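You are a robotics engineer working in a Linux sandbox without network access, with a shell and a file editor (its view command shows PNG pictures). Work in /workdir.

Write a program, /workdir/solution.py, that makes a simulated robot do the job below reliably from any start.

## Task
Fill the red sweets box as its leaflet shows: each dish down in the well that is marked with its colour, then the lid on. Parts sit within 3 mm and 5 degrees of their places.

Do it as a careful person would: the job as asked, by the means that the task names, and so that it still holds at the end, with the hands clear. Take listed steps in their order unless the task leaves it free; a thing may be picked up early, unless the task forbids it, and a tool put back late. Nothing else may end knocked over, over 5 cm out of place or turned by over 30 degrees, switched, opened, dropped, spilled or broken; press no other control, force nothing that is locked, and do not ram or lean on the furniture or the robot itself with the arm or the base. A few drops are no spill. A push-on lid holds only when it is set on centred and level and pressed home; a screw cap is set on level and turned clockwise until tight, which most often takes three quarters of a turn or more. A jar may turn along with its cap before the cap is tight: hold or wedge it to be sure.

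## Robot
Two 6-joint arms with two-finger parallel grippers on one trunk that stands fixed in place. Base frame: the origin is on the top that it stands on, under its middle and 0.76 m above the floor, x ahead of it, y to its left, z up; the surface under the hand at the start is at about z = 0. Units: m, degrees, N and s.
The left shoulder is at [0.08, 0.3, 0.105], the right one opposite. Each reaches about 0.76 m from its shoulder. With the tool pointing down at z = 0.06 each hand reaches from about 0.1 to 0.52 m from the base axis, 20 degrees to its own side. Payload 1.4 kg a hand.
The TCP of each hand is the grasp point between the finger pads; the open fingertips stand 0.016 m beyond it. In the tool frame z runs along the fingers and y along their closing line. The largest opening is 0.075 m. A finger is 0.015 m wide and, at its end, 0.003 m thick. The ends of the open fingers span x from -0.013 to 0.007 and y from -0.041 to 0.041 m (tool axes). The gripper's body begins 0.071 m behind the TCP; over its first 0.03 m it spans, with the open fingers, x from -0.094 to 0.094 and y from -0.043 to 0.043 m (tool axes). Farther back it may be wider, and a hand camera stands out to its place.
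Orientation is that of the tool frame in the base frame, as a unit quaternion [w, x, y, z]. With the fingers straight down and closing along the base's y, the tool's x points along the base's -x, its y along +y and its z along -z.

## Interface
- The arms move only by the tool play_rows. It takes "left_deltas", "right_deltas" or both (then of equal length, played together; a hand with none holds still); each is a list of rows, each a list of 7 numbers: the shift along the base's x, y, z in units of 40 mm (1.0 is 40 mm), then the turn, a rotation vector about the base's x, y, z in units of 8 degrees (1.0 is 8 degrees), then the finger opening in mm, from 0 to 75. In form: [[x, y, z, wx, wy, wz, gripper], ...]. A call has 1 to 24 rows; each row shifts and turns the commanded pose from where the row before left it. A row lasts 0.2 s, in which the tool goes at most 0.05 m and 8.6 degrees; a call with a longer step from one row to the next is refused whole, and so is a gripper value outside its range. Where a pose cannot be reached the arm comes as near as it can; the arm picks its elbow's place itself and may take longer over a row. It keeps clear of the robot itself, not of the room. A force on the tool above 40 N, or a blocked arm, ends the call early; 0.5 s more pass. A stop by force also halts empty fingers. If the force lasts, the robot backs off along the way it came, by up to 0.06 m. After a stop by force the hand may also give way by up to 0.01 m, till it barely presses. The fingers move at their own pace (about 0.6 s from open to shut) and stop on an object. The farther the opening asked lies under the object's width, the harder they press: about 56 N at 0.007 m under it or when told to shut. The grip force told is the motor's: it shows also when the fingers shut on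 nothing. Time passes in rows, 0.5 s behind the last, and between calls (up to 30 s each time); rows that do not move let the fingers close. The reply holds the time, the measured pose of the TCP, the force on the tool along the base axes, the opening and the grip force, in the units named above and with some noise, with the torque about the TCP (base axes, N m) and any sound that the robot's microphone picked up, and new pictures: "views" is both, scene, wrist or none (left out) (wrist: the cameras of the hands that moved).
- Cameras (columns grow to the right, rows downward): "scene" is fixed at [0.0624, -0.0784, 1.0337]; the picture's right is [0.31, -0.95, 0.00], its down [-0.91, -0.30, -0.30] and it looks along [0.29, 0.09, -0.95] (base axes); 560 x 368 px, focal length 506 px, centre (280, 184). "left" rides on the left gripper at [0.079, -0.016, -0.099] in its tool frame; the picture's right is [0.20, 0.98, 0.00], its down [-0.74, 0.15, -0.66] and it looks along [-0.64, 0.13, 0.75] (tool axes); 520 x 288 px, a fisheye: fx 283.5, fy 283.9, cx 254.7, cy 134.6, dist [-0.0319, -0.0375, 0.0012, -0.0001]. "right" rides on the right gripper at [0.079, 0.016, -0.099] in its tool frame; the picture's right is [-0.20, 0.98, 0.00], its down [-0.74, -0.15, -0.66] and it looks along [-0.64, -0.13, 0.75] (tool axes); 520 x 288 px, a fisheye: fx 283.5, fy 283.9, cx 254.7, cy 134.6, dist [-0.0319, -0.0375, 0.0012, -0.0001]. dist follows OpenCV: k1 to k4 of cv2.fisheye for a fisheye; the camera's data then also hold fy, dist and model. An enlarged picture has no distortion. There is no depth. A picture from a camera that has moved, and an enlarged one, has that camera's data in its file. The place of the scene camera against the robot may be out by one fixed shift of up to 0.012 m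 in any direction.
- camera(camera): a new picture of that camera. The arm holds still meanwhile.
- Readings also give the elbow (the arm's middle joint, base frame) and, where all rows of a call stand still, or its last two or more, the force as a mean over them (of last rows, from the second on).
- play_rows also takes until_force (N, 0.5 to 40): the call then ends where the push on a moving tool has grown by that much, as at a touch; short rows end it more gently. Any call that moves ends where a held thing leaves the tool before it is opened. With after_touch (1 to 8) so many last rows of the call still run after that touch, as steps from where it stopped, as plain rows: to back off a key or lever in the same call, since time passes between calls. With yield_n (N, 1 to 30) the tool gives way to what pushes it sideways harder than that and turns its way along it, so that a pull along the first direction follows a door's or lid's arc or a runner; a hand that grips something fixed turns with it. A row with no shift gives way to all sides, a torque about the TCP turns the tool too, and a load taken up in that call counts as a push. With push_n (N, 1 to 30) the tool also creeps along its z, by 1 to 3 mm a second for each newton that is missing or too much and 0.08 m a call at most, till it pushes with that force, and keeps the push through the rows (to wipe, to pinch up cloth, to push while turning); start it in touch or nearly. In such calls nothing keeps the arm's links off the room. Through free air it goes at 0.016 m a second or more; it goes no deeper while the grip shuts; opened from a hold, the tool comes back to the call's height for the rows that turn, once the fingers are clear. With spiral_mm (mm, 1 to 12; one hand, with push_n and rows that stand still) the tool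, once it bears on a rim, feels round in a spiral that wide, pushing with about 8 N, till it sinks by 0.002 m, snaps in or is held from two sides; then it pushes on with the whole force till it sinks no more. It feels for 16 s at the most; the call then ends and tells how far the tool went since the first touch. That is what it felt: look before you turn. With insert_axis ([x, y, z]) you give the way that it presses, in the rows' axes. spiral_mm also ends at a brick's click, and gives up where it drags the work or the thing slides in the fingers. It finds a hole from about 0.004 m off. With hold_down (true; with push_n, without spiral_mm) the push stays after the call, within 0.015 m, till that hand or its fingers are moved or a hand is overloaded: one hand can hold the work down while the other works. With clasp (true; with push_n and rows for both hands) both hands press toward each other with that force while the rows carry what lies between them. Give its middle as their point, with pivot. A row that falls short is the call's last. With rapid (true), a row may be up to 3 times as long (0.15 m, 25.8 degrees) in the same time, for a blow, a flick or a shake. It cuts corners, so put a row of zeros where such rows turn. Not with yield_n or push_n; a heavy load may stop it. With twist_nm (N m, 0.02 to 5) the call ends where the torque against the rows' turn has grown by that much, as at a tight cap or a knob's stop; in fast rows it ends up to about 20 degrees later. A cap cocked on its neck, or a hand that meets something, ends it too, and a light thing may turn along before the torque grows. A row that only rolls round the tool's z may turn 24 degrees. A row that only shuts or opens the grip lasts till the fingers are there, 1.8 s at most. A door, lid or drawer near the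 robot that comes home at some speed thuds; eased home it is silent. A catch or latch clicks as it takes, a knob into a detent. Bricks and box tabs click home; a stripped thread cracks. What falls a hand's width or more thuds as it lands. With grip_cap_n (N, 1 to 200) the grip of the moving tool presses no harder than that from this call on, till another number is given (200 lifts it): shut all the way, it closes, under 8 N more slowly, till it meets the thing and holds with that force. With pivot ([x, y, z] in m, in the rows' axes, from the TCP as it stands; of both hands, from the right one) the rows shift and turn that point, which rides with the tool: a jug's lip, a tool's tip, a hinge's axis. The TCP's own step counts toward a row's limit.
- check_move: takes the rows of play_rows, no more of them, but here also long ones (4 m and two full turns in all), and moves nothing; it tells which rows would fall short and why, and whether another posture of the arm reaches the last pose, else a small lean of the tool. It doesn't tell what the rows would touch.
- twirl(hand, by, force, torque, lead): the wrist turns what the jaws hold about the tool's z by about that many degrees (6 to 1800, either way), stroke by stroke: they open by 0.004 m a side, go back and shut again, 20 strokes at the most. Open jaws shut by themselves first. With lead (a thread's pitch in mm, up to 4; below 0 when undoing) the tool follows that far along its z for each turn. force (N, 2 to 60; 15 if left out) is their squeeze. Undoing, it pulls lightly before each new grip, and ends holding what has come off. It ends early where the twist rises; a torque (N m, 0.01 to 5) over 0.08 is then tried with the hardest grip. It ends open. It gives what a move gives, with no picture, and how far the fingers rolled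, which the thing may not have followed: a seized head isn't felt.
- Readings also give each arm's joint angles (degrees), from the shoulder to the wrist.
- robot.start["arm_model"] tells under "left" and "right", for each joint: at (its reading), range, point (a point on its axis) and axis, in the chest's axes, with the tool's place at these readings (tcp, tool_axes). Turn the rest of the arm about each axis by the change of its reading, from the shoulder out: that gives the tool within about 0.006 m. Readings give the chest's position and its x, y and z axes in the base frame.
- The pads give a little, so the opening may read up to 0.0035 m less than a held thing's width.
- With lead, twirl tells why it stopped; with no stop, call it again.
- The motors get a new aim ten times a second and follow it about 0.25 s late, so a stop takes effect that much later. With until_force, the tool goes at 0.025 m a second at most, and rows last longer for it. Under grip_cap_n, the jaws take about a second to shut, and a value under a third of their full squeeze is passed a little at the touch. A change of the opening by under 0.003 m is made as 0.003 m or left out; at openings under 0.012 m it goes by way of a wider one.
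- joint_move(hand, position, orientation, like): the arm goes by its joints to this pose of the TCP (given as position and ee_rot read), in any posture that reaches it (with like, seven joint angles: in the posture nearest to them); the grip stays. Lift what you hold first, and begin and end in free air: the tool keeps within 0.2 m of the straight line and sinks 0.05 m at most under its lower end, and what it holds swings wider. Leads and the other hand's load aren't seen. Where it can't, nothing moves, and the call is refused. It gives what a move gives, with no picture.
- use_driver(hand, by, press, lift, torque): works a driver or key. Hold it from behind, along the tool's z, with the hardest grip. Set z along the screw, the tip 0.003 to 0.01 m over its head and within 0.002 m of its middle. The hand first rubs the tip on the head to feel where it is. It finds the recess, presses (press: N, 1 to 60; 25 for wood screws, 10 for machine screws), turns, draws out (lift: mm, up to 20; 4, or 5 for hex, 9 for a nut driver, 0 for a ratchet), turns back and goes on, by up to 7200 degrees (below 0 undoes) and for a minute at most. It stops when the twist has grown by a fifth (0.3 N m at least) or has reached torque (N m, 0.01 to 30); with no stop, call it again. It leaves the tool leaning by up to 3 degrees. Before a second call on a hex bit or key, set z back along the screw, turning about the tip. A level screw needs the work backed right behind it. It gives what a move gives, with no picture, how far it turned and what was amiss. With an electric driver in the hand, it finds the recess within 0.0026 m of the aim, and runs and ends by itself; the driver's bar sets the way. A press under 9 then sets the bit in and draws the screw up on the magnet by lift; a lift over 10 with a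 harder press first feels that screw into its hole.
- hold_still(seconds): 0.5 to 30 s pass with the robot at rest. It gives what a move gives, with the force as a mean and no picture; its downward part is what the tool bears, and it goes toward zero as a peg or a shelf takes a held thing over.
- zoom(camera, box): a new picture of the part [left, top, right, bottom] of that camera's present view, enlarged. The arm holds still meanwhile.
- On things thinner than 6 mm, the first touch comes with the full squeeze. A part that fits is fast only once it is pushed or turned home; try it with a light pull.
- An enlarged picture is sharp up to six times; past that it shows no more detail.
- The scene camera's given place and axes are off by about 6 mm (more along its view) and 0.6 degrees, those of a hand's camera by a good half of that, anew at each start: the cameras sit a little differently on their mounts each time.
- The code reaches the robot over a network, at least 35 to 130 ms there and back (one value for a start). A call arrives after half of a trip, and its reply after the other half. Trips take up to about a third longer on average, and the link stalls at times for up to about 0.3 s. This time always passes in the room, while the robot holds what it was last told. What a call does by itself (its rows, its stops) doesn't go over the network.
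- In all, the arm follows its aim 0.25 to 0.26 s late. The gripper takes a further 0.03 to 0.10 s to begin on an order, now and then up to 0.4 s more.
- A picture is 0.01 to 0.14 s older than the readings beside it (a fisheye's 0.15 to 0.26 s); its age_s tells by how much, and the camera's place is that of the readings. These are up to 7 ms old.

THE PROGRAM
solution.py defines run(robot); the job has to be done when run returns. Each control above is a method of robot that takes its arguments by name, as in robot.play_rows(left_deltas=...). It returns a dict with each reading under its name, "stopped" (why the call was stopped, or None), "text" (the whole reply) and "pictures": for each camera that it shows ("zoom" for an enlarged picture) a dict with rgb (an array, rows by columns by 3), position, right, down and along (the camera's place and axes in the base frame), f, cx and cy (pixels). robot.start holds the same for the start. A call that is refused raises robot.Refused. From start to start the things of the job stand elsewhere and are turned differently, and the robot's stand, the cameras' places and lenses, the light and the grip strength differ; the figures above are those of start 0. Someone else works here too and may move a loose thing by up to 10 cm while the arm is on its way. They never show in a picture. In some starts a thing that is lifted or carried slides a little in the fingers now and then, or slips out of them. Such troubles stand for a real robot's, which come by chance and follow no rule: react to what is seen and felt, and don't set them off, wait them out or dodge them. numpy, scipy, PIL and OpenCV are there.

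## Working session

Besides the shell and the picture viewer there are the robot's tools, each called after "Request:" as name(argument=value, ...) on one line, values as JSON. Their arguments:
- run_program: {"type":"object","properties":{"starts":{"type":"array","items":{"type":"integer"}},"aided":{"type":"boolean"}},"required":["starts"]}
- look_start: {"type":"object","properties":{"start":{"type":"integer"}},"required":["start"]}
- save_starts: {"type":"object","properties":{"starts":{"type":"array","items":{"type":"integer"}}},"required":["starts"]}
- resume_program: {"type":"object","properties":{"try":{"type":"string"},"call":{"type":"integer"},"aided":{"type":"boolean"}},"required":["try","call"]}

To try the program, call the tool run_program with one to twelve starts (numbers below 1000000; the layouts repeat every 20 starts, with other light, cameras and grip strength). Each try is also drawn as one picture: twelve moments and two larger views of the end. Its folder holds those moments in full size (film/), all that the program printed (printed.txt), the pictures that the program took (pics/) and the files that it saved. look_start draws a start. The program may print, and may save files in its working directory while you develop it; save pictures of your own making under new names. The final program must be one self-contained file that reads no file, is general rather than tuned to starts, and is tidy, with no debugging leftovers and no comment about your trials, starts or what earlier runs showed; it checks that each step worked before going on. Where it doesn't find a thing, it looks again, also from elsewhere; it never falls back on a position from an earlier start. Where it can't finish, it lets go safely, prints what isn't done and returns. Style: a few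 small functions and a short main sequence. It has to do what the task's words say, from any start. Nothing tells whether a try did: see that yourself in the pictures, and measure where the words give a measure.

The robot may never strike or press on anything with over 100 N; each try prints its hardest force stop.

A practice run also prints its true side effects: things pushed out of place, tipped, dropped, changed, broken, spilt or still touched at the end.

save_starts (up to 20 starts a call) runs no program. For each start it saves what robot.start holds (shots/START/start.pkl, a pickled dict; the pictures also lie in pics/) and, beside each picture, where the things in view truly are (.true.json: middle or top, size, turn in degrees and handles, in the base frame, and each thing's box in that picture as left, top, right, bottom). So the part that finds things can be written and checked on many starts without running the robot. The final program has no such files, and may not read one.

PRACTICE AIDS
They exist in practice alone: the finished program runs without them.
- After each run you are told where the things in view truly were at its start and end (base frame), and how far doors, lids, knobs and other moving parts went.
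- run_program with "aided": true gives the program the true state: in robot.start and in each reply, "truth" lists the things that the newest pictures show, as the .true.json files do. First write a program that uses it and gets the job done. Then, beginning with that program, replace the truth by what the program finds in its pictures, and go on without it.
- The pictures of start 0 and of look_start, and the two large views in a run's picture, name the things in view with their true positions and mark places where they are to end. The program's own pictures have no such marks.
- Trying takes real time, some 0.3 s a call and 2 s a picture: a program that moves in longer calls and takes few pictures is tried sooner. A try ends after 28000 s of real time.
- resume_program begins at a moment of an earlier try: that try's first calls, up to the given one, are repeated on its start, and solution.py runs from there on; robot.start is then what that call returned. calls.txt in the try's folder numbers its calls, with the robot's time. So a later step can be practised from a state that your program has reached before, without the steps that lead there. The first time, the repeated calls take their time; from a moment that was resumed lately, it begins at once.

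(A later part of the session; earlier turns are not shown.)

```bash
                                   slope.T * weight @ offset - stiffness * drift)
        pose = pose @ frame(step[:3], step[3:6])
        agree = found & (np.abs(offset - slope @ step) < 1.3 * width)
        share = agree.sum() / max(len(points), min(0.6 * len(shape.edges), 100))
    return share, pose


def straight_lines(view, plane, channel, half, cell):
    """The picture laid onto a plane, as a field of edge directions (doubled angles) of 2 * half + 1 cells square."""
    axis = (np.arange(4 * half + 2) - 2 * half - 0.5) * cell / 2
    x, y = np.meshgrid(axis, axis)
    pixels = view.pixels(carried(plane, np.dstack([x, y, 0 * x])))
    grain = np.clip(norm(pixels[2 * half, 2 * half] - pixels[2 * half + 1, 2 * half + 1]), 0.5, 10)
    plan = sampled(cv2.GaussianBlur(view.channels[..., channel], (0, 0), 0.3 * grain), pixels)
    slope = (cv2.Sobel(plan, -1, 1, 0) + 1j * cv2.Sobel(plan, -1, 0, 1)) / 8 * view.within(pixels)
    lines = slope ** 2 / (np.abs(slope) ** 2 + 9)
    lines = np.dstack([lines.real, lines.imag]).astype(np.float32)
    return cv2.GaussianBlur(cv2.resize(lines, None, fx=0.5, fy=0.5, interpolation=cv2.INTER_AREA), (0, 0), 0.8)


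def candidates(view, shape, guess, reach, swing, count, cell=0.002):
    """The poses within reach and swing of the guess where the picture has edges like the shape's."""
    half, span = int(norm(shape.edges[:, :2], axis=1).max() / cell) + 2, int(reach / cell)
    swing = min(swing, shape.symmetry / 2)
    yaws = np.linspace(-swing, swing, int(swing * half / 40) + 3)
    scores = np.zeros((len(yaws), 2 * span + 1, 2 * span + 1), np.float32)
    for top, channel in np.unique(shape.edges[:, (2, 6)], axis=0):
        x, y, _, out_x, out_y = shape.edges[shape.edges[:, 2] == top, :5].T
        lines = straight_lines(view, guess @ spot(z=top), int(channel), half + span, cell)
        for score, turn in zip(scores, np.exp(1j * np.radians(yaws))):
            at, way = (x + 1j * y) * turn / cell, ((out_x + 1j * out_y) * turn) ** 2
            stencil = np.zeros((2 * half + 1, 2 * half + 1, 2), np.float32)
            np.add.at(stencil, (np.rint(at.imag).astype(int) + half, np.rint(at.real).astype(int) + half),
                      np.c_[way.real, way.imag])
            score += cv2.matchTemplate(lines, stencil, cv2.TM_CCORR)
    score, which = scores.max(axis=0), scores.argmax(axis=0)
    for _ in range(count):
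        row, column = np.unravel_index(score.argmax(), score.shape)
        yield guess @ spot((column - span) * cell, (row - span) * cell, 0, yaws[which[row, column]])
        cv2.circle(score, (int(column), int(row)), 2 + span // 10, float(scores.min()), -1)


def sightings(view, shape, guess, reach, swing, count=4, height=0.005, tilt=2.0):
    """The poses near the guess at which the shape fits the picture, each behind its share of agreement, best first."""
    doubt = (0.01, 0.01, height, tilt, tilt, 5.0)
    fits = [fit(view, shape, pose, doubt) for pose in candidates(view, shape, guess, reach, swing, count)]
    return sorted(fits, key=lambda f: -f[0])


def is_it(view, part, pose):
    """Whether a thing of the part's shape at this pose has the part's colour too."""
    if part.name not in COLOURS:
        return True
    misses = norm(SWEETS - view.colour(pose @ spot(z=part.shape.height - 0.003), 0.015), axis=1)
    return misses.min() < 0.5 and list(COLOURS)[misses.argmin()] == part.name


def sight(view, part, searches, enough=0.6):
    """Looks for the part where it should be, then by each search (reach, swing, ...), and notes where it is."""
    doubt = (0.005, 0.005, 0.005, 3, 3, 3)
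    for search in (None, *searches):
        found = sightings(view, part.shape, part.pose, *search) if search else [(1, part.pose)]
        for _, pose in [f for f in found if f[0] > 0.7 * enough]:
            share, pose = fit(view, part.shape, pose, doubt)
            if share > (enough if search else 0.85) and is_it(view, part, pose):
                part.pose = pose
                return True
    return False


# ---------------------------------------------------------------- the arms

DOWN = frame(turn=(0, 180, 0))
PAD = np.array([-0.002, 0, 0.008])      # the middle of the finger pads, in the tool frame
CLEAR = 0.065                           # the height at which a load passes over everything but the lid's knob
FINGER = solid(MM * np.array([(5, 0, 14), (-6, 0, 14), (-33, 0, -20), (-33, 0, -60), (20, 0, -60), (5, 3, 14), (-6, 3, 14),
                              (10, 12, -20), (-20, 12, -20), (15, 25, -60), (-25, 25, -60)]))
# The open fingers' outlines as the left camera sees them: y, and a path of (x, z), in the tool frame (mm).
FINGER_LINES = [(37.5, [(-2.9, 13.7), (-29.6, -24.5)]), (43, [(26.2, -52.4), (11.3, -20.8), (-2.4, 26.0)]),
                (-37.5, [(4.9, 14.2), (-6.1, 13.9), (-32.7, -19.1)]), (-43, [(12.5, -29.2), (8.5, -15.8), (2.1, 18.5)])]


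class Hand:
    """One arm. Its pose is the reading, corrected by what its camera has shown of the table's slope and height."""

    def __init__(self, robot, name, side):
        self.robot, self.name, self.side = robot, name, side
        self.base, self.skew, self.sag = np.array([0.06, 0.3 * side]), np.zeros(3), 0.0
        self.opening, self.levelled = 75.0, False
        self.note(robot.start)
        self.camera = inv(self.pose) @ View(robot.start["pictures"][name]).pose

    def note(self, reply):
        turn = Rotation.from_quat(np.roll(reply[f"{self.name}_ee_rot"], -1)).as_rotvec(degrees=True)
        self.pose = self.corrected(frame(reply[f"{self.name}_position"], turn))
        self.gap = reply[f"{self.name}_opening"]

    def bearing(self, points):
        return np.arctan2(points[..., 1] - self.base[1], points[..., 0] - self.base[0])

    def corrected(self, poses, way=1):
        """True poses from readings, or the other way (-1). The skew turns along with the arm."""
        slope = (self.skew[0] + 1j * self.skew[1]) * np.exp(1j * self.bearing(poses[..., :3, 3])).ravel()
        turn = Rotation.from_rotvec(way * np.c_[slope.real, slope.imag, 0 * slope.real]).as_matrix()
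        poses = poses.copy()
        poses[..., :3, :3] = turn.reshape(poses[..., :3, :3].shape) @ poses[..., :3, :3]
        poses[..., 2, 3] += way * self.sag
        return poses

    def level(self, seen):
        """Corrects the hand's pose by a thing that stands on the table. Gives the thing's corrected pose."""
        reading, relative = self.corrected(self.pose, -1), inv(self.pose) @ seen
        self.skew += np.cross(seen[:3, 2], (0, 0, 1)) @ spot(yaw=np.degrees(self.bearing(reading[:3, 3])))[:3, :3]
        self.sag -= (self.corrected(reading) @ relative)[2, 3]
        self.pose, self.levelled = self.corrected(reading), True
        return self.pose @ relative

    def joints(self, poses):
        """The arm's bearing, the elbow's bend, the wrist's pitch and the roll at these tool poses."""
        x, y, z, tcp = np.moveaxis(self.corrected(poses, -1)[..., :3, :], -1, 0)
        wrist = tcp - 0.044 * x - 0.1663 * z
        bearing = self.bearing(wrist)
        x_out, y_out, z_out = (a[..., 0] * np.cos(bearing) + a[..., 1] * np.sin(bearing) for a in (x, y, z))
        pitch = np.arctan2(z_out, z[..., 2]) % (2 * np.pi)
        out = norm(wrist[..., :2] - self.base, axis=-1) - 0.02 - 0.074 * np.sin(pitch)
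        up = wrist[..., 2] - 0.105 - 0.074 * np.cos(pitch)
        bend = np.arccos(np.clip((out ** 2 + up ** 2 - 0.264 ** 2 - 0.2522 ** 2) / (2 * 0.264 * 0.2522), -1, 1))
        forearm = np.arctan2(out, up) - np.arctan2(0.2522 * np.sin(bend), 0.264 + 0.2522 * np.cos(bend)) + bend + 0.24
        roll = np.arctan2(*(a_out * np.cos(pitch) - a[..., 2] * np.sin(pitch) for a, a_out in ((y, y_out), (x, x_out))))
        return np.degrees([bearing, bend, pitch - forearm, roll])

    def slack(self, poses):
        """What the joint nearest to its end has to spare at these tool poses."""
        _, bend, pitch, roll = self.joints(poses)
        return np.min([(bend - 15) / 3, 88 - pitch, (118 - np.abs(roll)) / 2], axis=0)

    def route(self, goal, height):
        """Poses that lead up to the height, across clear of the arm's base and the leaflet, and down to the goal."""
        start = self.pose
        spin = (self.joints(goal) - self.joints(start))[[0, 3]].sum()
        lean = turn_of(spot(yaw=-spin) @ goal @ inv(start))
        count = int(max(abs(spin) / 15, norm(goal[:3, 3] - start[:3, 3]) / 0.04)) + 2
        poses = [spot(z=max(0.0, min(height - start[2, 3], 0.08))) @ start]
        for share in np.linspace(0, 1, count):
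            pose = spot(yaw=share * spin) @ frame(turn=share * lean) @ start
            out = np.minimum(start[:2, 3] + share * (goal[:2, 3] - start[:2, 3]), (0.43, 1)) - self.base
            for radius in np.arange(max(norm(out), 0.2), 0.19, -0.01):
                pose[:3, 3] = (*(self.base + out * radius / norm(out)), height)
                if self.slack(pose) > 2:
                    break
            poses.append(pose)
        return [*poses, goal]

    def rows(self, poses, stride, swing):
        rows = []
        for a, b in zip([self.pose, *poses], poses):
            shift, turn = b[:3, 3] - a[:3, 3], turn_of(self.corrected(b, -1) @ inv(self.corrected(a, -1)))
            count = int(max(norm(shift) / stride, norm(turn) / swing)) + 1
            rows += [[*map(float, np.r_[shift / 0.04, turn / 8] / count), self.opening]] * count
        return rows

    def play(self, rows, **limits):
        self.note(self.robot.play_rows(**{f"{self.name}_deltas": rows}, views="none", **limits))

    def move(self, poses, **limits):
        rows = self.rows(poses, 0.03, 8)
        for first in range(0, len(rows), 24):
            self.play(rows[first:first + 24], **limits)

    def travel(self, goal, height=0.125):
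        """Goes to the goal; by way of the height, unless the goal is near. Tells whether it got there."""
        for _ in range(3):
            self.move([goal] if apart(self.pose, goal) < 0.04 else self.route(goal, height))
            if apart(self.pose, goal) < 0.012:
                return True
        return False

    def could_reach(self, above, goal):
        """Asks the robot whether the arm keeps clear of itself on coming down to the goal."""
        poses = [*self.route(above, 0.125)[::-1][:-1:2][::-1], goal]
        return "fall short" not in self.robot.check_move(**{f"{self.name}_deltas": self.rows(poses, 9, 999)})["text"]

    def set_fingers(self, opening):
        self.opening = float(opening)
        self.play([[0.0] * 6 + [self.opening]] * 3)

    def park(self):
        goal = spot(0.12, 0.45 * self.side, 0.14, 70 * self.side) @ DOWN
        if apart(self.pose, goal) > 0.03:
            self.travel(goal, 0.14)

    def look(self):
        view = View(self.robot.camera(camera=self.name)["pictures"][self.name])
        view.pose = self.pose @ self.camera
        view.screens = [(FINGER, self.pose @ np.diag([1, side, 1, 1]) @ spot(y=self.gap / 2)) for side in (1, -1)]
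        return view

    def find_camera(self):
        """Corrects the camera's place on the gripper by where it sees the open fingers."""
        view, upright = self.look(), frame(turn=(90, 0, 0))
        view.screens = []
        lines = [edges([MM * np.array(path)], MM * y * self.side, DARK) for y, path in FINGER_LINES]
        fingers = Shape(None, None, None, np.vstack(lines))
        fits = [fit(view, fingers, self.pose @ upright @ spot(x, 0, z), (0.004,) * 3 + (0.3,) * 3, (8, 6, 4, 3, 2, 1.5, 1))
                for x in (-0.004, 0, 0.004) for z in (-0.004, 0, 0.004)]
        share, pose = max(fits, key=lambda f: f[0])
        if share > 0.5:
            self.camera[:3, 3] -= (inv(self.pose) @ pose)[:3, 3]


# ---------------------------------------------------------------- the job

Way = namedtuple("Way", "hand grasp goal direct")

# Points of the gripper that must stay clear of other things, in the tool frame.
PROBES = MM * np.array([(x, side * y, z) for side in (1, -1) for x, y, z in (
    (0, 37, 14), (-20, 36, -4), (-33, 36, -20), (-90, 25, -75), (-45, 43, -71), (45, 43, -71), (94, 30, -75))])


class Job:
    def __init__(self, robot):
        self.robot = robot
        self.hands = [Hand(robot, "left", 1), Hand(robot, "right", -1)]
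        self.box = Part("box", BOX)
        self.dishes = [Part(name, MIDDLE_DISH if name == "pink" else OUTER_DISH) for name in COLOURS]
        self.lid = Part("lid", LID, spot(z=FLOOR))
        self.scene_shift = np.zeros(3)

    def loose(self):
        return [part for part in (self.box, *self.dishes, self.lid) if part.rest is None]

    def settle(self, part, rest):
        """Notes where a part sits in the box. The box is known by the rims of the dishes in it, too."""
        part.rest = rest
        rims, screens = [BOX.edges], []
        for inside in (d for d in self.dishes if d.rest is not None):
            rim = inside.shape.edges.copy()
            rim[:, :3], rim[:, 3:5] = carried(inside.rest, rim[:, :3]), rim[:, 3:5] @ inside.rest[:2, :2].T
            rims.append(rim.round(6))
            screens.append(inside.shape.screens[0] @ inv(inside.rest))
        self.box.shape = BOX._replace(edges=np.vstack(rims), screens=screens)

    def crowded(self, part, points, margin):
        """Which of the sets of points come within the margin of a thing other than the part."""
        hit = np.zeros(points.shape[:-2], bool)
        for thing in (self.box, *self.dishes, self.lid):
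            pose = thing.pose if thing.rest is None else self.box.pose @ thing.rest
            if thing is not part and pose is not None:
                planes = prism(thing.shape.outline, -1, thing.shape.height) @ inv(pose)
                hit |= (points @ planes[:, :3].T + planes[:, 3] < margin).all(axis=-1).any(axis=-1)
        return hit


def scene_views(job):
    """Enlarged pictures that cover the work area, each with the place that it looks at."""
    whole = View(job.robot.camera(camera="scene")["pictures"]["scene"])
    for x, y in np.mgrid[0.2:0.46:2j, -0.34:0.38:4j].reshape(2, -1).T:
        pixels = whole.pixels(np.mgrid[x - 0.19:x + 0.19:2j, y - 0.19:y + 0.19:2j, 0:0.06:2j].reshape(3, -1).T)
        low, high = np.maximum(pixels.min(axis=0), 0), np.minimum(pixels.max(axis=0), whole.rgb.shape[1::-1])
        if np.all(high - low > 40):
            view = View(job.robot.zoom(camera="scene", box=[int(v) for v in (*low, *high)])["pictures"]["zoom"])
            view.pose[:3, 3] += job.scene_shift
            yield view, spot(x, y)


def lookouts(job):
    """Ever more thorough rounds of views: with the arms aside, with the arms ahead, and from the hands."""
    for hand in job.hands:
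        hand.park()
    yield scene_views(job)
    for hand in job.hands:
        hand.travel(spot(0.36, 0.34 * hand.side, 0.15) @ DOWN, 0.15)
    yield scene_views(job)
    for hand, other in (job.hands, job.hands[::-1]):
        other.park()
        for radius, lean in ((0.2, 15), (0.33, 0)):
            for bearing in np.arange(-75, 40, 28) * hand.side:
                place = spot(*hand.base, 0, bearing) @ spot(radius + 0.05)
                hand.travel(place @ frame((-0.05, 0, 0.15), (0, lean, 0)) @ DOWN, 0.15)
                yield [(hand.look(), place)]


def survey(job):
    """Looks for the loose parts whose places are not known."""
    missing = [part for part in job.loose() if part.pose is None]
    for views in lookouts(job) if missing else ():
        best = dict.fromkeys(missing, 0.65)
        for view, place in views:
            for shape in {id(part.shape): part.shape for part in missing}.values():
                for share, pose in sightings(view, shape, place, 0.14, 180, 6 if shape is OUTER_DISH else 2):
                    for part in missing:
                        if part.shape is shape and share > best[part] and is_it(view, part, pose):
                            best[part], part.pose = share, levelled(pose)
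        missing = [part for part in missing if part.pose is None]
        if not missing:
            break


def study_box(job, hand):
    """Looks down on the box: levels the hand's readings by it, and reads which well has which colour."""
    box = job.box
    job.hands[hand.side > 0].park()
    for back in (0.03, 0.06, 0.0):
        place = spot(*box.pose[:2, 3], 0, np.degrees(hand.bearing(box.pose[:3, 3])))
        hand.travel(place @ frame((-back, 0, 0.14), (0, -10, 0)) @ DOWN, 0.14)
        view, before = hand.look(), box.pose
        if not sight(view, box, [(0.05, 10, 4, 0.01, 4), (0.13, 30, 6, 0.01, 4)]):
            continue
        marks = np.array([view.colour(box.pose @ well, 0.004) for well in WELLS])
        box.pose = hand.level(box.pose)
        shift = box.pose[:3, 3] - before[:3, 3]
        if not job.scene_shift.any() and norm(shift) < 0.035:
            job.scene_shift = shift
            for part in job.loose()[1:]:
                part.pose = None if part.pose is None else frame(shift) @ part.pose
        if job.dishes[0].seat is not None:
            return True
        misses = norm(MARKS[:6, None] - marks[:6], axis=-1).clip(0, 0.6)
        _, wells = linear_sum_assignment(misses)
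        if np.sum(misses[range(6), wells] < 0.35) >= 5:
            for part, well in zip(job.dishes, (*wells, 6)):
                part.seat = WELLS[well]
            return True
    return False


def grasps(shape):
    """The tool poses, in the part's frame, at which it can be held, and how awkward each is."""
    if shape is LID:
        yaws = [(yaw, 0) for yaw in range(0, 360, 15)]
    else:
        yaws = [(yaw, askew) for yaw in range(90, 450, min(shape.symmetry, 180)) for askew in (0, -15, 15)]
    leans = np.array([-40, -30, -20, -10, 0, 10, 20, 30])
    poses = [spot(0, 0, shape.grip[0], yaw + askew) @ DOWN @ frame(turn=(0, -lean, 0)) @ frame(-PAD)
             for yaw, askew in yaws for lean in leans]
    return np.array(poses), np.array([(lean / 15) ** 2 + abs(askew) for _, askew in yaws for lean in leans])


def trouble(job, hand, part, poses, holds):
    """For each pose of the part and each grasp: how hard it is on the hand to come down to it; endless if it can't."""
    tools = np.reshape(poses, (-1, 1, 4, 4)) @ holds
    above = tools.copy()
    above[..., 2, 3] = (CLEAR + 0.01 * (part is job.lid)) + holds[:, 2, 3]
    slack = np.minimum(hand.slack(tools), hand.slack(above))
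    probes = PROBES @ tools[..., :3, :3].swapaxes(-1, -2) + tools[..., None, :3, 3]
    cramped = job.crowded(part, probes, 0.002) | (probes[..., 2].min(axis=-1) < 0.008)
    return np.where(slack > 1.5, 12 / slack.clip(1.5, 12), np.inf) + 30 * cramped


def free_spots(job, part):
    spots = [spot(x, y, 0, yaw) for x in np.arange(0.14, 0.43, 0.035) for y in np.arange(-0.35, 0.4, 0.05)
             for yaw in range(0, part.shape.symmetry, 30)
             if min(np.hypot(x - 0.06, abs(y) - 0.3) - 0.05, np.hypot(x, y)) > 0.14]
    corners = np.c_[part.shape.outline, np.zeros(len(part.shape.outline))]
    points = np.vstack([corners, (corners[1:] + corners[:-1]) / 2, corners / 2])
    return np.array(spots)[~job.crowded(part, np.array([carried(s, points) for s in spots]), 0.02)]


def plan(job, part, former=None):
    """The easiest way to the part's seat or, if no one grasp gets it there, to a free spot from where one does."""
    holds, awkward = grasps(part.shape)
    seats = np.array([part.seat @ spot(yaw=yaw) for yaw in range(0, 360, part.shape.symmetry)])
    spots = free_spots(job, part)
    goals = np.concatenate([job.box.pose @ seats, spots])
    put = {hand: trouble(job, hand, part, goals, holds) + awkward for hand in job.hands}
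    onward = np.min([(put[hand] + put[hand][:len(seats)].min(axis=0)).min(axis=1) for hand in job.hands], axis=0) + 6
    onward[:len(seats)] = 0
    effort = onward + np.array([10 * apart(part.pose, goal) for goal in goals])
    ways = []
    for hand in job.hands:
        costs = trouble(job, hand, part, part.pose, holds) + put[hand] + effort[:, None]
        for hold, cost, goal in zip(holds, costs.min(axis=0), costs.argmin(axis=0)):
            way = Way(hand, hold, seats[goal], True) if goal < len(seats) else Way(hand, hold, goals[goal], False)
            ways.append((cost - 1.5 * bool(former and former.hand is hand and np.allclose(former.grasp, hold)), way))
    for cost, way in sorted(ways, key=lambda w: w[0]):
        tool = part.pose @ way.grasp
        if cost < np.inf and way.hand.could_reach(spot(z=CLEAR) @ tool, tool):
            return way
    return None


def steer(hand, aim, tolerance):
    """Looks and moves in turn until the tool is at the pose that aim() gives. Tells whether it got there."""
    for attempt in range(7):
        target = aim()
        if target is None or apart(hand.pose, target) < tolerance * (1 + attempt // 4):
            return target is not None
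        hand.move([target], **({"until_force": 15} if target[2, 3] < hand.pose[2, 3] - 0.008 else {}))
    return False


def approach(job, part):
    """Brings an open hand above the part, following it if it has been moved. Gives the way to go on by."""
    way = None
    for _ in range(4):
        way = plan(job, part, way)
        if way is None:
            return None
        hand, before = way.hand, part.pose
        if not hand.levelled:
            if not study_box(job, hand):
                return None
            continue
        job.hands[hand.side > 0].park()
        hand.opening = 68.0
        above = spot(z=CLEAR) @ part.pose @ way.grasp
        hand.travel(above)
        if not sight(hand.look(), part, [(0.035, 15), (0.13, 180, 6)]):
            return None
        if apart(hand.pose, above) < 0.012 and apart(before, part.pose) < 0.015:
            return way
    return None


def grip(part, way):
    """Lowers the hand round the part and shuts it. Tells whether it holds the part."""
    hand = way.hand

    def aim():
        return part.pose @ spot(z=0.03) @ way.grasp if sight(hand.look(), part, [(0.015, 10)]) else None

    if not steer(hand, aim, 2 * MM):
        return False
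    hand.move([spot(z=-0.03) @ hand.pose], until_force=12)
    hand.set_fingers(0)
    return abs(hand.gap - part.shape.grip[1]) < 0.008


def watch_load(hand, part, view):
    """Finds the held part in the view, where it screens what lies behind it. Tells whether it is still held."""
    part.pose = hand.pose @ hand.load
    if hand.gap < 0.6 * part.shape.grip[1] or not sight(view, part, [(0.01, 10), (0.02, 20, 4, 0.01, 10)]):
        return False
    hand.load = inv(hand.pose) @ part.pose
    view.screens += [(planes, part.pose) for planes in part.shape.screens]
    return True


def lower_into_box(job, part, way):
    """Steers the held part down into its seat. Tells whether it is seen to be down."""
    hand, box = way.hand, job.box

    def aim(height):
        view = hand.look()
        if watch_load(hand, part, view) and sight(view, box, [(0.02, 8), (0.13, 30, 6)]):
            return box.pose @ way.goal @ spot(z=height) @ inv(hand.load)
        return None

    for heights in ((0.05, 0.038, 0.016), (0.016,), (0.016,)):
        if not all(steer(hand, lambda: aim(height), (0.7 if height < 0.02 else 1.5) * MM) for height in heights):
            return False
        hand.move([spot(z=-0.018) @ hand.pose], until_force=10)
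        if aim(0) is not None and seated(job, part):
            return True
    return False


def seated(job, part):
    off = inv(job.box.pose @ part.seat) @ part.pose
    return abs(off[2, 3]) < 0.004 and norm(off[:2, 3]) < 0.0045 and tilt_of(off) < 3


def let_go(hand, part):
    hand.set_fingers(1000 * part.shape.grip[1] + 9)
    hand.move([spot(z=0.05) @ hand.pose])


def set_down(hand, part, place):
    """Puts the held part on the table."""
    hand.travel(spot(z=CLEAR) @ place @ inv(hand.load), CLEAR + inv(hand.load)[2, 3])
    hand.move([spot(z=0.01) @ place @ inv(hand.load)])
    hand.move([spot(z=-0.003) @ place @ inv(hand.load)], until_force=8)
    let_go(hand, part)
    part.pose = place


def bring(job, part):
    """Takes the part to its seat, or one leg of the way there."""
    way = approach(job, part)
    if way is None:
        part.pose = None
        return
    hand, origin = way.hand, part.pose
    if not grip(part, way):
        let_go(hand, part)
        return
    hand.load = inv(hand.pose) @ part.pose
    height = CLEAR + 0.01 * (part is job.lid) + way.grasp[2, 3]
    hand.move([spot(z=height - hand.pose[2, 3]) @ hand.pose])
    if not watch_load(hand, part, hand.look()):
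        let_go(hand, part)
        return
    if not way.direct:
        set_down(hand, part, way.goal)
        return
    above = job.box.pose @ way.goal @ inv(hand.load)
    hand.travel(spot(z=height - above[2, 3]) @ above, height)
    if not lower_into_box(job, part, way):
        hand.move([spot(z=height - hand.pose[2, 3]) @ hand.pose])
        set_down(hand, part, levelled(origin))
        return
    let_go(hand, part)
    view = hand.look()
    if sight(view, part, [(0.01, 10)]):
        view.screens += [(planes, part.pose) for planes in part.shape.screens]
        if sight(view, job.box, [(0.01, 5)]) and seated(job, part):
            job.settle(part, levelled(inv(job.box.pose) @ part.pose, FLOOR))


def run(robot):
    job = Job(robot)
    for hand in job.hands:
        hand.find_camera()
    survey(job)
    study_box(job, job.hands[0])
    for part in (*job.dishes, job.lid):
        for _ in range(4):
            survey(job)
            if part.rest is None and part.pose is not None:
                bring(job, part)
    for hand in job.hands:
        hand.park()
    print("Not done:", [part.name for part in job.loose()[1:]])
E
cat > shim.py <<'E'


# ======================= dev shim =======================
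import pickle as _pk, time as _time, sys as _sys, traceback as _tb
np.set_printoptions(precision=1, suppress=True, linewidth=200)
_S = dict(n=0, log=None, truth={}, t=0, rec=[], job=None, depth=0, fits=[])
_NAMES = {'red': 'melon seed dish', 'white': 'coconut dish', 'orange': 'kumquat dish', 'green': 'winter melon dish', 'yellow': 'ginger dish',
          'brown': 'tamarind dish', 'pink': 'lotus seed dish', 'lid': 'sweets box lid', 'box': 'sweets box base'}
def _L(*a):
    print('  ' * _S['depth'] + f"[{_S['n']} {_S['t']:.0f}s]", *a, file=_S['log'], flush=True)
def _P(T):
    if T is None: return 'None'
    l = levelled(T); t = turn_of(inv(l) @ T)
    return f"({T[0,3]*1e3:.1f},{T[1,3]*1e3:.1f},{T[2,3]*1e3:.1f} yaw {turn_of(l)[2]:.1f} tilt {t[0]:.1f},{t[1]:.1f})"
class _Robot:
    def __init__(s, r): s._r = r; s.start = r.start; s.Refused = r.Refused; _S['rec'].append(('start', {}, r.start))
    def __getattr__(s, name):
        def call(**k):
            r = getattr(s._r, name)(**k); _S['n'] += 1; _S['t'] = r.get('time_s', _S['t'])
            _S['rec'].append((name, k, r))
            for t in (r.get('truth') or []): _S['truth'][t['name']] = t
            if name == 'play_rows':
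                h = 'left' if 'left_deltas' in k else 'right'; rows = np.array(k[h + '_deltas'])
                extra = [l for l in r['text'].split('\n') if not any(l.startswith(p) for p in ('left_', 'right_', 'time_s', 'chest', 'left joints', 'right joints', 'truth'))]
                _L(h, len(rows), 'rows d', rows[:, :3].sum(0) * 40, rows[:, 3:6].sum(0) * 8, '->', np.array(r[h + '_position']) * 1e3, 'F', r[h + '_force'], 'gap', r[h + '_opening'],
                   {a: b for a, b in k.items() if a not in (h + '_deltas', 'views')} or '', r['stopped'] or '', *extra)
            return r
        return call
def _wrap(name, show):
    f = globals()[name]
    def g(*a, **k):
        if show(a, None, True) is not None: _L('>', name, show(a, None, True))
        _S['depth'] += 1
        try: r = f(*a, **k)
        finally: _S['depth'] -= 1
        if show(a, r, False) is not None: _L('<', name, show(a, r, False))
        return r
    globals()[name] = g
_fit0 = fit
def fit(view, shape, pose, *a, **k):
    r = _fit0(view, shape, pose, *a, **k); _S['fits'].append(r[0]); return r
_sight0 = sight
def sight(view, part, *a, **k):
    _S['fits'] = []; before = part.pose
    ok = _sight0(view, part, *a, **k)
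    t = _S['truth'].get(_NAMES[part.name]); job = _S['job']
    rel = ''
    if part is job.box and _S.get('last') is not None and _S['last'][0] is view and _S['last'][1].seat is not None:
        p = _S['last'][1]; o = inv(part.pose @ p.seat) @ p.pose
        rel = 'REL ' + _P(o)
    _S['last'] = (view, part)
    _L('sight', part.name, ok, _P(part.pose), 'shares', ' '.join(f'{s:.2f}' for s in _S['fits']), rel, (t['centre'], t['yaw'] + 90, t['tilt']) if t else '')
    _S['rec'].append(('sight', dict(n=_S['n'], name=part.name, ok=ok, before=before, pose=part.pose, shape=tuple(part.shape), vpose=view.pose, screens=list(view.screens)), view.picture))
    return ok
def _way(w):
    if w is None: return 'None'
    return f"{w.hand.name} direct={w.direct} grasp yaw {turn_of(levelled(w.grasp @ inv(DOWN)))[2]:.0f} lean {np.degrees(np.arcsin(w.grasp[2,0])):.0f} goal {_P(w.goal)}"
_wrap('plan', lambda a, r, pre: None if pre else _way(r))
_wrap('survey', lambda a, r, pre: None if pre or _S.get('sv') == _S['n'] else ' '.join(f'{p.name}{_P(p.pose)}' for p in a[0].loose()))
_wrap('study_box', lambda a, r, pre: a[1].name if pre else (r, np.degrees(a[1].skew), a[1].sag * 1e3, a[1].camera[:3, 3] * 1e3, a[0].scene_shift * 1e3, [turn_of(d.seat)[2].round() if d.seat is not None else None for d in a[0].dishes]))
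_wrap('bring', lambda a, r, pre: a[1].name if pre else (a[1].name, _P(a[1].rest if a[1].rest is None else inv(a[1].seat) @ a[1].rest)))
for _n in ('grip', 'lower_into_box', 'set_down', 'steer'):
    _wrap(_n, lambda a, r, pre: '' if pre else str(r))
_init0 = Job.__init__
def _init(self, robot): _init0(self, robot); _S['job'] = self
Job.__init__ = _init
_run0 = run
def run(robot):
    _S['log'] = open('log.txt', 'w'); t0 = _time.process_time()
    try: _run0(_Robot(robot))
    except Exception: _L(_tb.format_exc()); print(_tb.format_exc()[-600:])
    finally:
        _L('cpu', _time.process_time() - t0)
        _pk.dump(_S['rec'], open('rec.pkl', 'wb'))
E
cat > build.sh <<'E'
#!/bin/bash
cd /workdir
if [ "$1" = final ]; then cp dev/sol.py solution.py; else cat dev/sol.py dev/shim.py > solution.py; fi
python3 -c "import solution" && echo built $1
E
chmod +x build.sh; ./build.sh
cat > tplan.py <<'E'
from sol import *
import pickle,json,glob,time,sys
NAMES = {'red': 'melon seed dish', 'white': 'coconut dish', 'orange': 'kumquat dish', 'green': 'winter melon dish', 'yellow': 'ginger dish','brown': 'tamarind dish', 'pink': 'lotus seed dish', 'lid': 'sweets box lid', 'box': 'sweets box base'}
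class R:
    def __init__(s,st): s.start=st
    def check_move(s,**k): 
        assert len(list(k.values())[0])<=24
        return {'text':''}
for s in range(20):
    st=pickle.load(open(f'../shots/{s}/start.pkl','rb')); th={}
    for f in glob.glob(f'../shots/{s}/pics/*.true.json'):
        for t in json.load(open(f))['things']: th[t['name']]=t
    job=Job(R(st))
    for p in job.loose():
        t=th.get(NAMES[p.name]); p.pose=spot(*t['centre'][:2],0,t['yaw']+90) if t else spot(.18,.36)
    for d,w in zip(job.dishes,(1,0,3,2,5,4,6)): d.seat=WELLS[w]
    out=[];t0=time.time()
    for p in (*job.dishes,job.lid):
        o=p.name+':'
        for i in range(3):
            w=plan(job,p)
            if w is None: o+='NONE';break
            g=job.box.pose@w.goal if w.direct else w.goal
            h=np.array([w.grasp])
            o+=f"{w.hand.name[0].upper()}{np.degrees(np.arcsin(w.grasp[2,0])):.0f}[{trouble(job,w.hand,p,p.pose,h)[0,0]:.0f},{trouble(job,w.hand,p,g,h)[0,0]:.0f}]"
            if w.direct: job.settle(p,w.goal);break
            p.pose=w.goal;o+=f"({g[0,3]:.2f},{g[1,3]:.2f})"
        out.append(o)
    print(s,*out,f'{time.time()-t0:.1f}s')
E
python3 tplan.py
```

```text
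built
0 red:L-10[1,1] white:R-20[1,1] orange:L-0[3,1] green:L-0[1,1] yellow:L30[1,3] brown:L-10[1,2] pink:R-10[1,1] lid:R-20[1,1] 1.4s
1 red:L-10[1,1] white:L-20[1,1] orange:L-0[1,1](0.21,0.15)L-0[1,1] green:L-0[1,1] yellow:L20[1,4] brown:L-10[1,1] pink:R-10[1,1] lid:R-20[1,1] 1.5s
2 red:L-10[1,1] white:L-20[1,1] orange:L-0[1,1] green:L-0[1,1] yellow:L-0[1,1](0.21,0.10)R-10[1,1] brown:L-10[1,1] pink:R-10[1,1] lid:R-20[1,1] 2.0s
3 red:L-0[2,1] white:L-0[1,1] orange:L-10[5,1] green:L-0[1,1] yellow:L-10[1,1] brown:L10[1,1] pink:R-20[1,1] lid:R-10[1,2] 1.3s
4 red:L-10[1,1] white:L-20[1,1] orange:L-0[1,1] green:L-0[2,1] yellow:L20[1,4] brown:L-10[1,1] pink:R-10[1,1] lid:R-20[1,1] 1.7s
5 red:L-10[1,1] white:L-20[1,1] orange:L-0[4,1] green:L-0[1,1] yellow:L20[1,4] brown:L-10[1,1] pink:R-10[1,1] lid:R-20[1,1] 1.7s
6 red:L-10[1,1] white:R-20[1,1] orange:L-0[3,1] green:L-0[1,1] yellow:L-0[2,1](0.21,0.10)R-10[1,1] brown:L-10[1,1] pink:R-10[1,1] lid:R-20[1,1] 1.8s
7 red:L-10[1,1] white:L-0[1,1](0.25,0.25)L-20[1,1] orange:L-0[1,1] green:L-0[1,1] yellow:L20[1,4] brown:L-10[1,1] pink:R-10[1,1] lid:R-20[1,1] 1.8s
8 red:L-10[1,1] white:L-20[1,1] orange:L-0[1,1] green:L-0[1,1] yellow:L20[1,4] brown:L-10[1,1] pink:R-10[1,1] lid:R-20[1,1] 1.6s
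9 red:L-10[1,1] white:L-0[1,1](0.18,0.05)R-20[1,1] orange:L-0[2,1] green:L-0[1,1] yellow:L20[1,4] brown:L-10[4,1] pink:R-10[1,1] lid:R-20[1,1] 1.6s
10 red:L-0[1,1] white:L-0[1,1] orange:L-0[1,1] green:L-0[1,1] yellow:L-0[1,1](0.42,0.35)L-0[1,1] brown:L-0[1,1] pink:L-20[2,1] lid:R-10[1,2] 1.3s
11 red:L-10[1,1] white:L-20[1,1] orange:L-0[2,1] green:L-0[1,1] yellow:L20[5,4] brown:L-10[1,1] pink:R-10[1,1] lid:R-20[1,1] 1.8s
12 red:L-10[1,1] white:L-20[1,1] orange:L-0[1,1] green:L-0[1,1] yellow:L20[3,4] brown:L-10[1,1] pink:R-10[1,1] lid:R-20[1,1] 1.6s
13 red:L-10[1,1] white:L-20[1,1] orange:L-0[2,1] green:L-0[1,1] yellow:L10[1,1](0.21,0.10)R-10[1,1] brown:L-10[1,1] pink:R-10[1,1] lid:R-20[1,1] 1.8s
14 red:L-10[1,1] white:L-20[1,1] orange:L-0[1,1] green:L-0[1,1] yellow:L20[1,4] brown:L-10[1,1] pink:R-10[1,1] lid:R-20[1,1] 1.6s
15 red:L-10[1,1] white:L-20[1,1] orange:L-0[1,1] green:L-0[1,1] yellow:L20[1,4] brown:L-10[1,1] pink:R-10[1,1] lid:R-20[1,1] 1.6s
16 red:L-10[1,1] white:L-20[1,1] orange:L-0[1,1] green:L-0[1,1] yellow:L20[1,4] brown:L-0[1,1](0.14,0.10)R-0[1,1] pink:R-10[1,1] lid:R-20[1,1] 2.2s
17 red:L-10[1,1] white:L-20[1,1] orange:L-0[1,1] green:L-0[1,1] yellow:L20[1,4] brown:L-10[1,1] pink:R-10[1,1] lid:R-20[1,1] 1.6s
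18 red:L-10[1,1] white:L-0[1,1](0.14,0.10)R-20[1,1] orange:L-0[1,1] green:L-0[1,1] yellow:L20[1,4] brown:L-0[1,1](0.35,0.25)L-10[1,1] pink:R-10[1,1] lid:R-20[1,1] 2.0s
19 red:L-10[1,1] white:L-20[1,1] orange:L-0[2,1] green:L-0[1,1] yellow:L20[4,1](0.21,0.10)R-10[1,1] brown:L-10[1,1] pink:R-10[1,1] lid:R-20[1,1] 2.0s
```

Request:
run_program(starts=[1,5], aided=true)

```text
start 1: the program ran to its end; ended at 667 s after 710 calls; force stops 0; side effects: none; picture: runs/008_start1/film.png
truly, at the start (base frame, m): sweets box base middle [0.355, 0.0, 0.011], turned -90.0 degrees; coconut dish middle [0.166, 0.056, 0.015], turned -75.0 degrees; melon seed dish middle [0.417, 0.199, 0.015], turned -68.0 degrees; winter melon dish middle [0.265, 0.325, 0.015], turned -90.0 degrees; kumquat dish middle [0.182, 0.201, 0.015], turned -45.0 degrees; tamarind dish middle [0.345, 0.34, 0.015], turned -91.0 degrees; ginger dish middle [0.466, 0.342, 0.015], turned -105.0 degrees; lotus seed dish middle [0.47, -0.165, 0.023], turned -80.0 degrees; sweets box lid middle [0.283, -0.276, 0.041], turned -101.0 degrees; sweets box leaflet middle [0.619, 0.02, 0.133], turned -90.0 degrees
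truly, at the end (base frame, m): sweets box base middle [0.355, 0.0, 0.011], turned -90.0 degrees; coconut dish middle [0.419, 0.0, 0.027], turned -90.0 degrees; melon seed dish middle [0.388, 0.055, 0.027], turned -30.0 degrees; winter melon dish middle [0.324, 0.055, 0.027], turned 31.0 degrees; kumquat dish middle [0.291, -0.001, 0.027], turned 89.0 degrees; tamarind dish middle [0.323, -0.056, 0.027], turned 149.0 degrees; ginger dish middle [0.388, -0.056, 0.027], turned -150.0 degrees; lotus seed dish middle [0.487, -0.196, 0.023], turned -75.0 degrees; sweets box lid middle [0.274, -0.272, 0.041], turned -97.0 degrees
Not done: ['green', 'yellow', 'pink', 'lid']

start 5: the program ran to its end; ended at 729 s after 742 calls; force stops 0; side effects: none; picture: runs/008_start5/film.png
truly, at the start (base frame, m): sweets box base middle [0.355, 0.0, 0.011], turned -90.0 degrees; coconut dish middle [0.139, 0.106, 0.015], turned -70.0 degrees; melon seed dish middle [0.466, 0.195, 0.015], turned -100.0 degrees; winter melon dish middle [0.203, 0.342, 0.015], turned 4.0 degrees; kumquat dish middle [0.348, 0.202, 0.015], turned -79.0 degrees; tamarind dish middle [0.349, 0.334, 0.015], turned -74.0 degrees; ginger dish middle [0.46, 0.34, 0.015], turned -102.0 degrees; lotus seed dish middle [0.47, -0.165, 0.023], turned -80.0 degrees; sweets box lid middle [0.293, -0.311, 0.041], turned -106.0 degrees; sweets box leaflet middle [0.62, 0.036, 0.133], turned -91.0 degrees; dining chair middle [0.55, 0.403, -0.342], turned 0.0 degrees
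truly, at the end (base frame, m): sweets box base middle [0.355, 0.0, 0.011], turned -90.0 degrees; coconut dish middle [0.42, 0.001, 0.027], turned -90.0 degrees; melon seed dish middle [0.388, 0.056, 0.027], turned -30.0 degrees; winter melon dish middle [0.263, 0.263, 0.015], turned 8.0 degrees; kumquat dish middle [0.291, 0.0, 0.027], turned 90.0 degrees; tamarind dish middle [0.323, -0.055, 0.027], turned 150.0 degrees; ginger dish middle [0.387, -0.055, 0.027], turned -151.0 degrees; lotus seed dish middle [0.47, -0.165, 0.023], turned -80.0 degrees; sweets box lid middle [0.293, -0.311, 0.041], turned -106.0 degrees
Not done: ['white', 'green', 'yellow', 'pink', 'lid']
```

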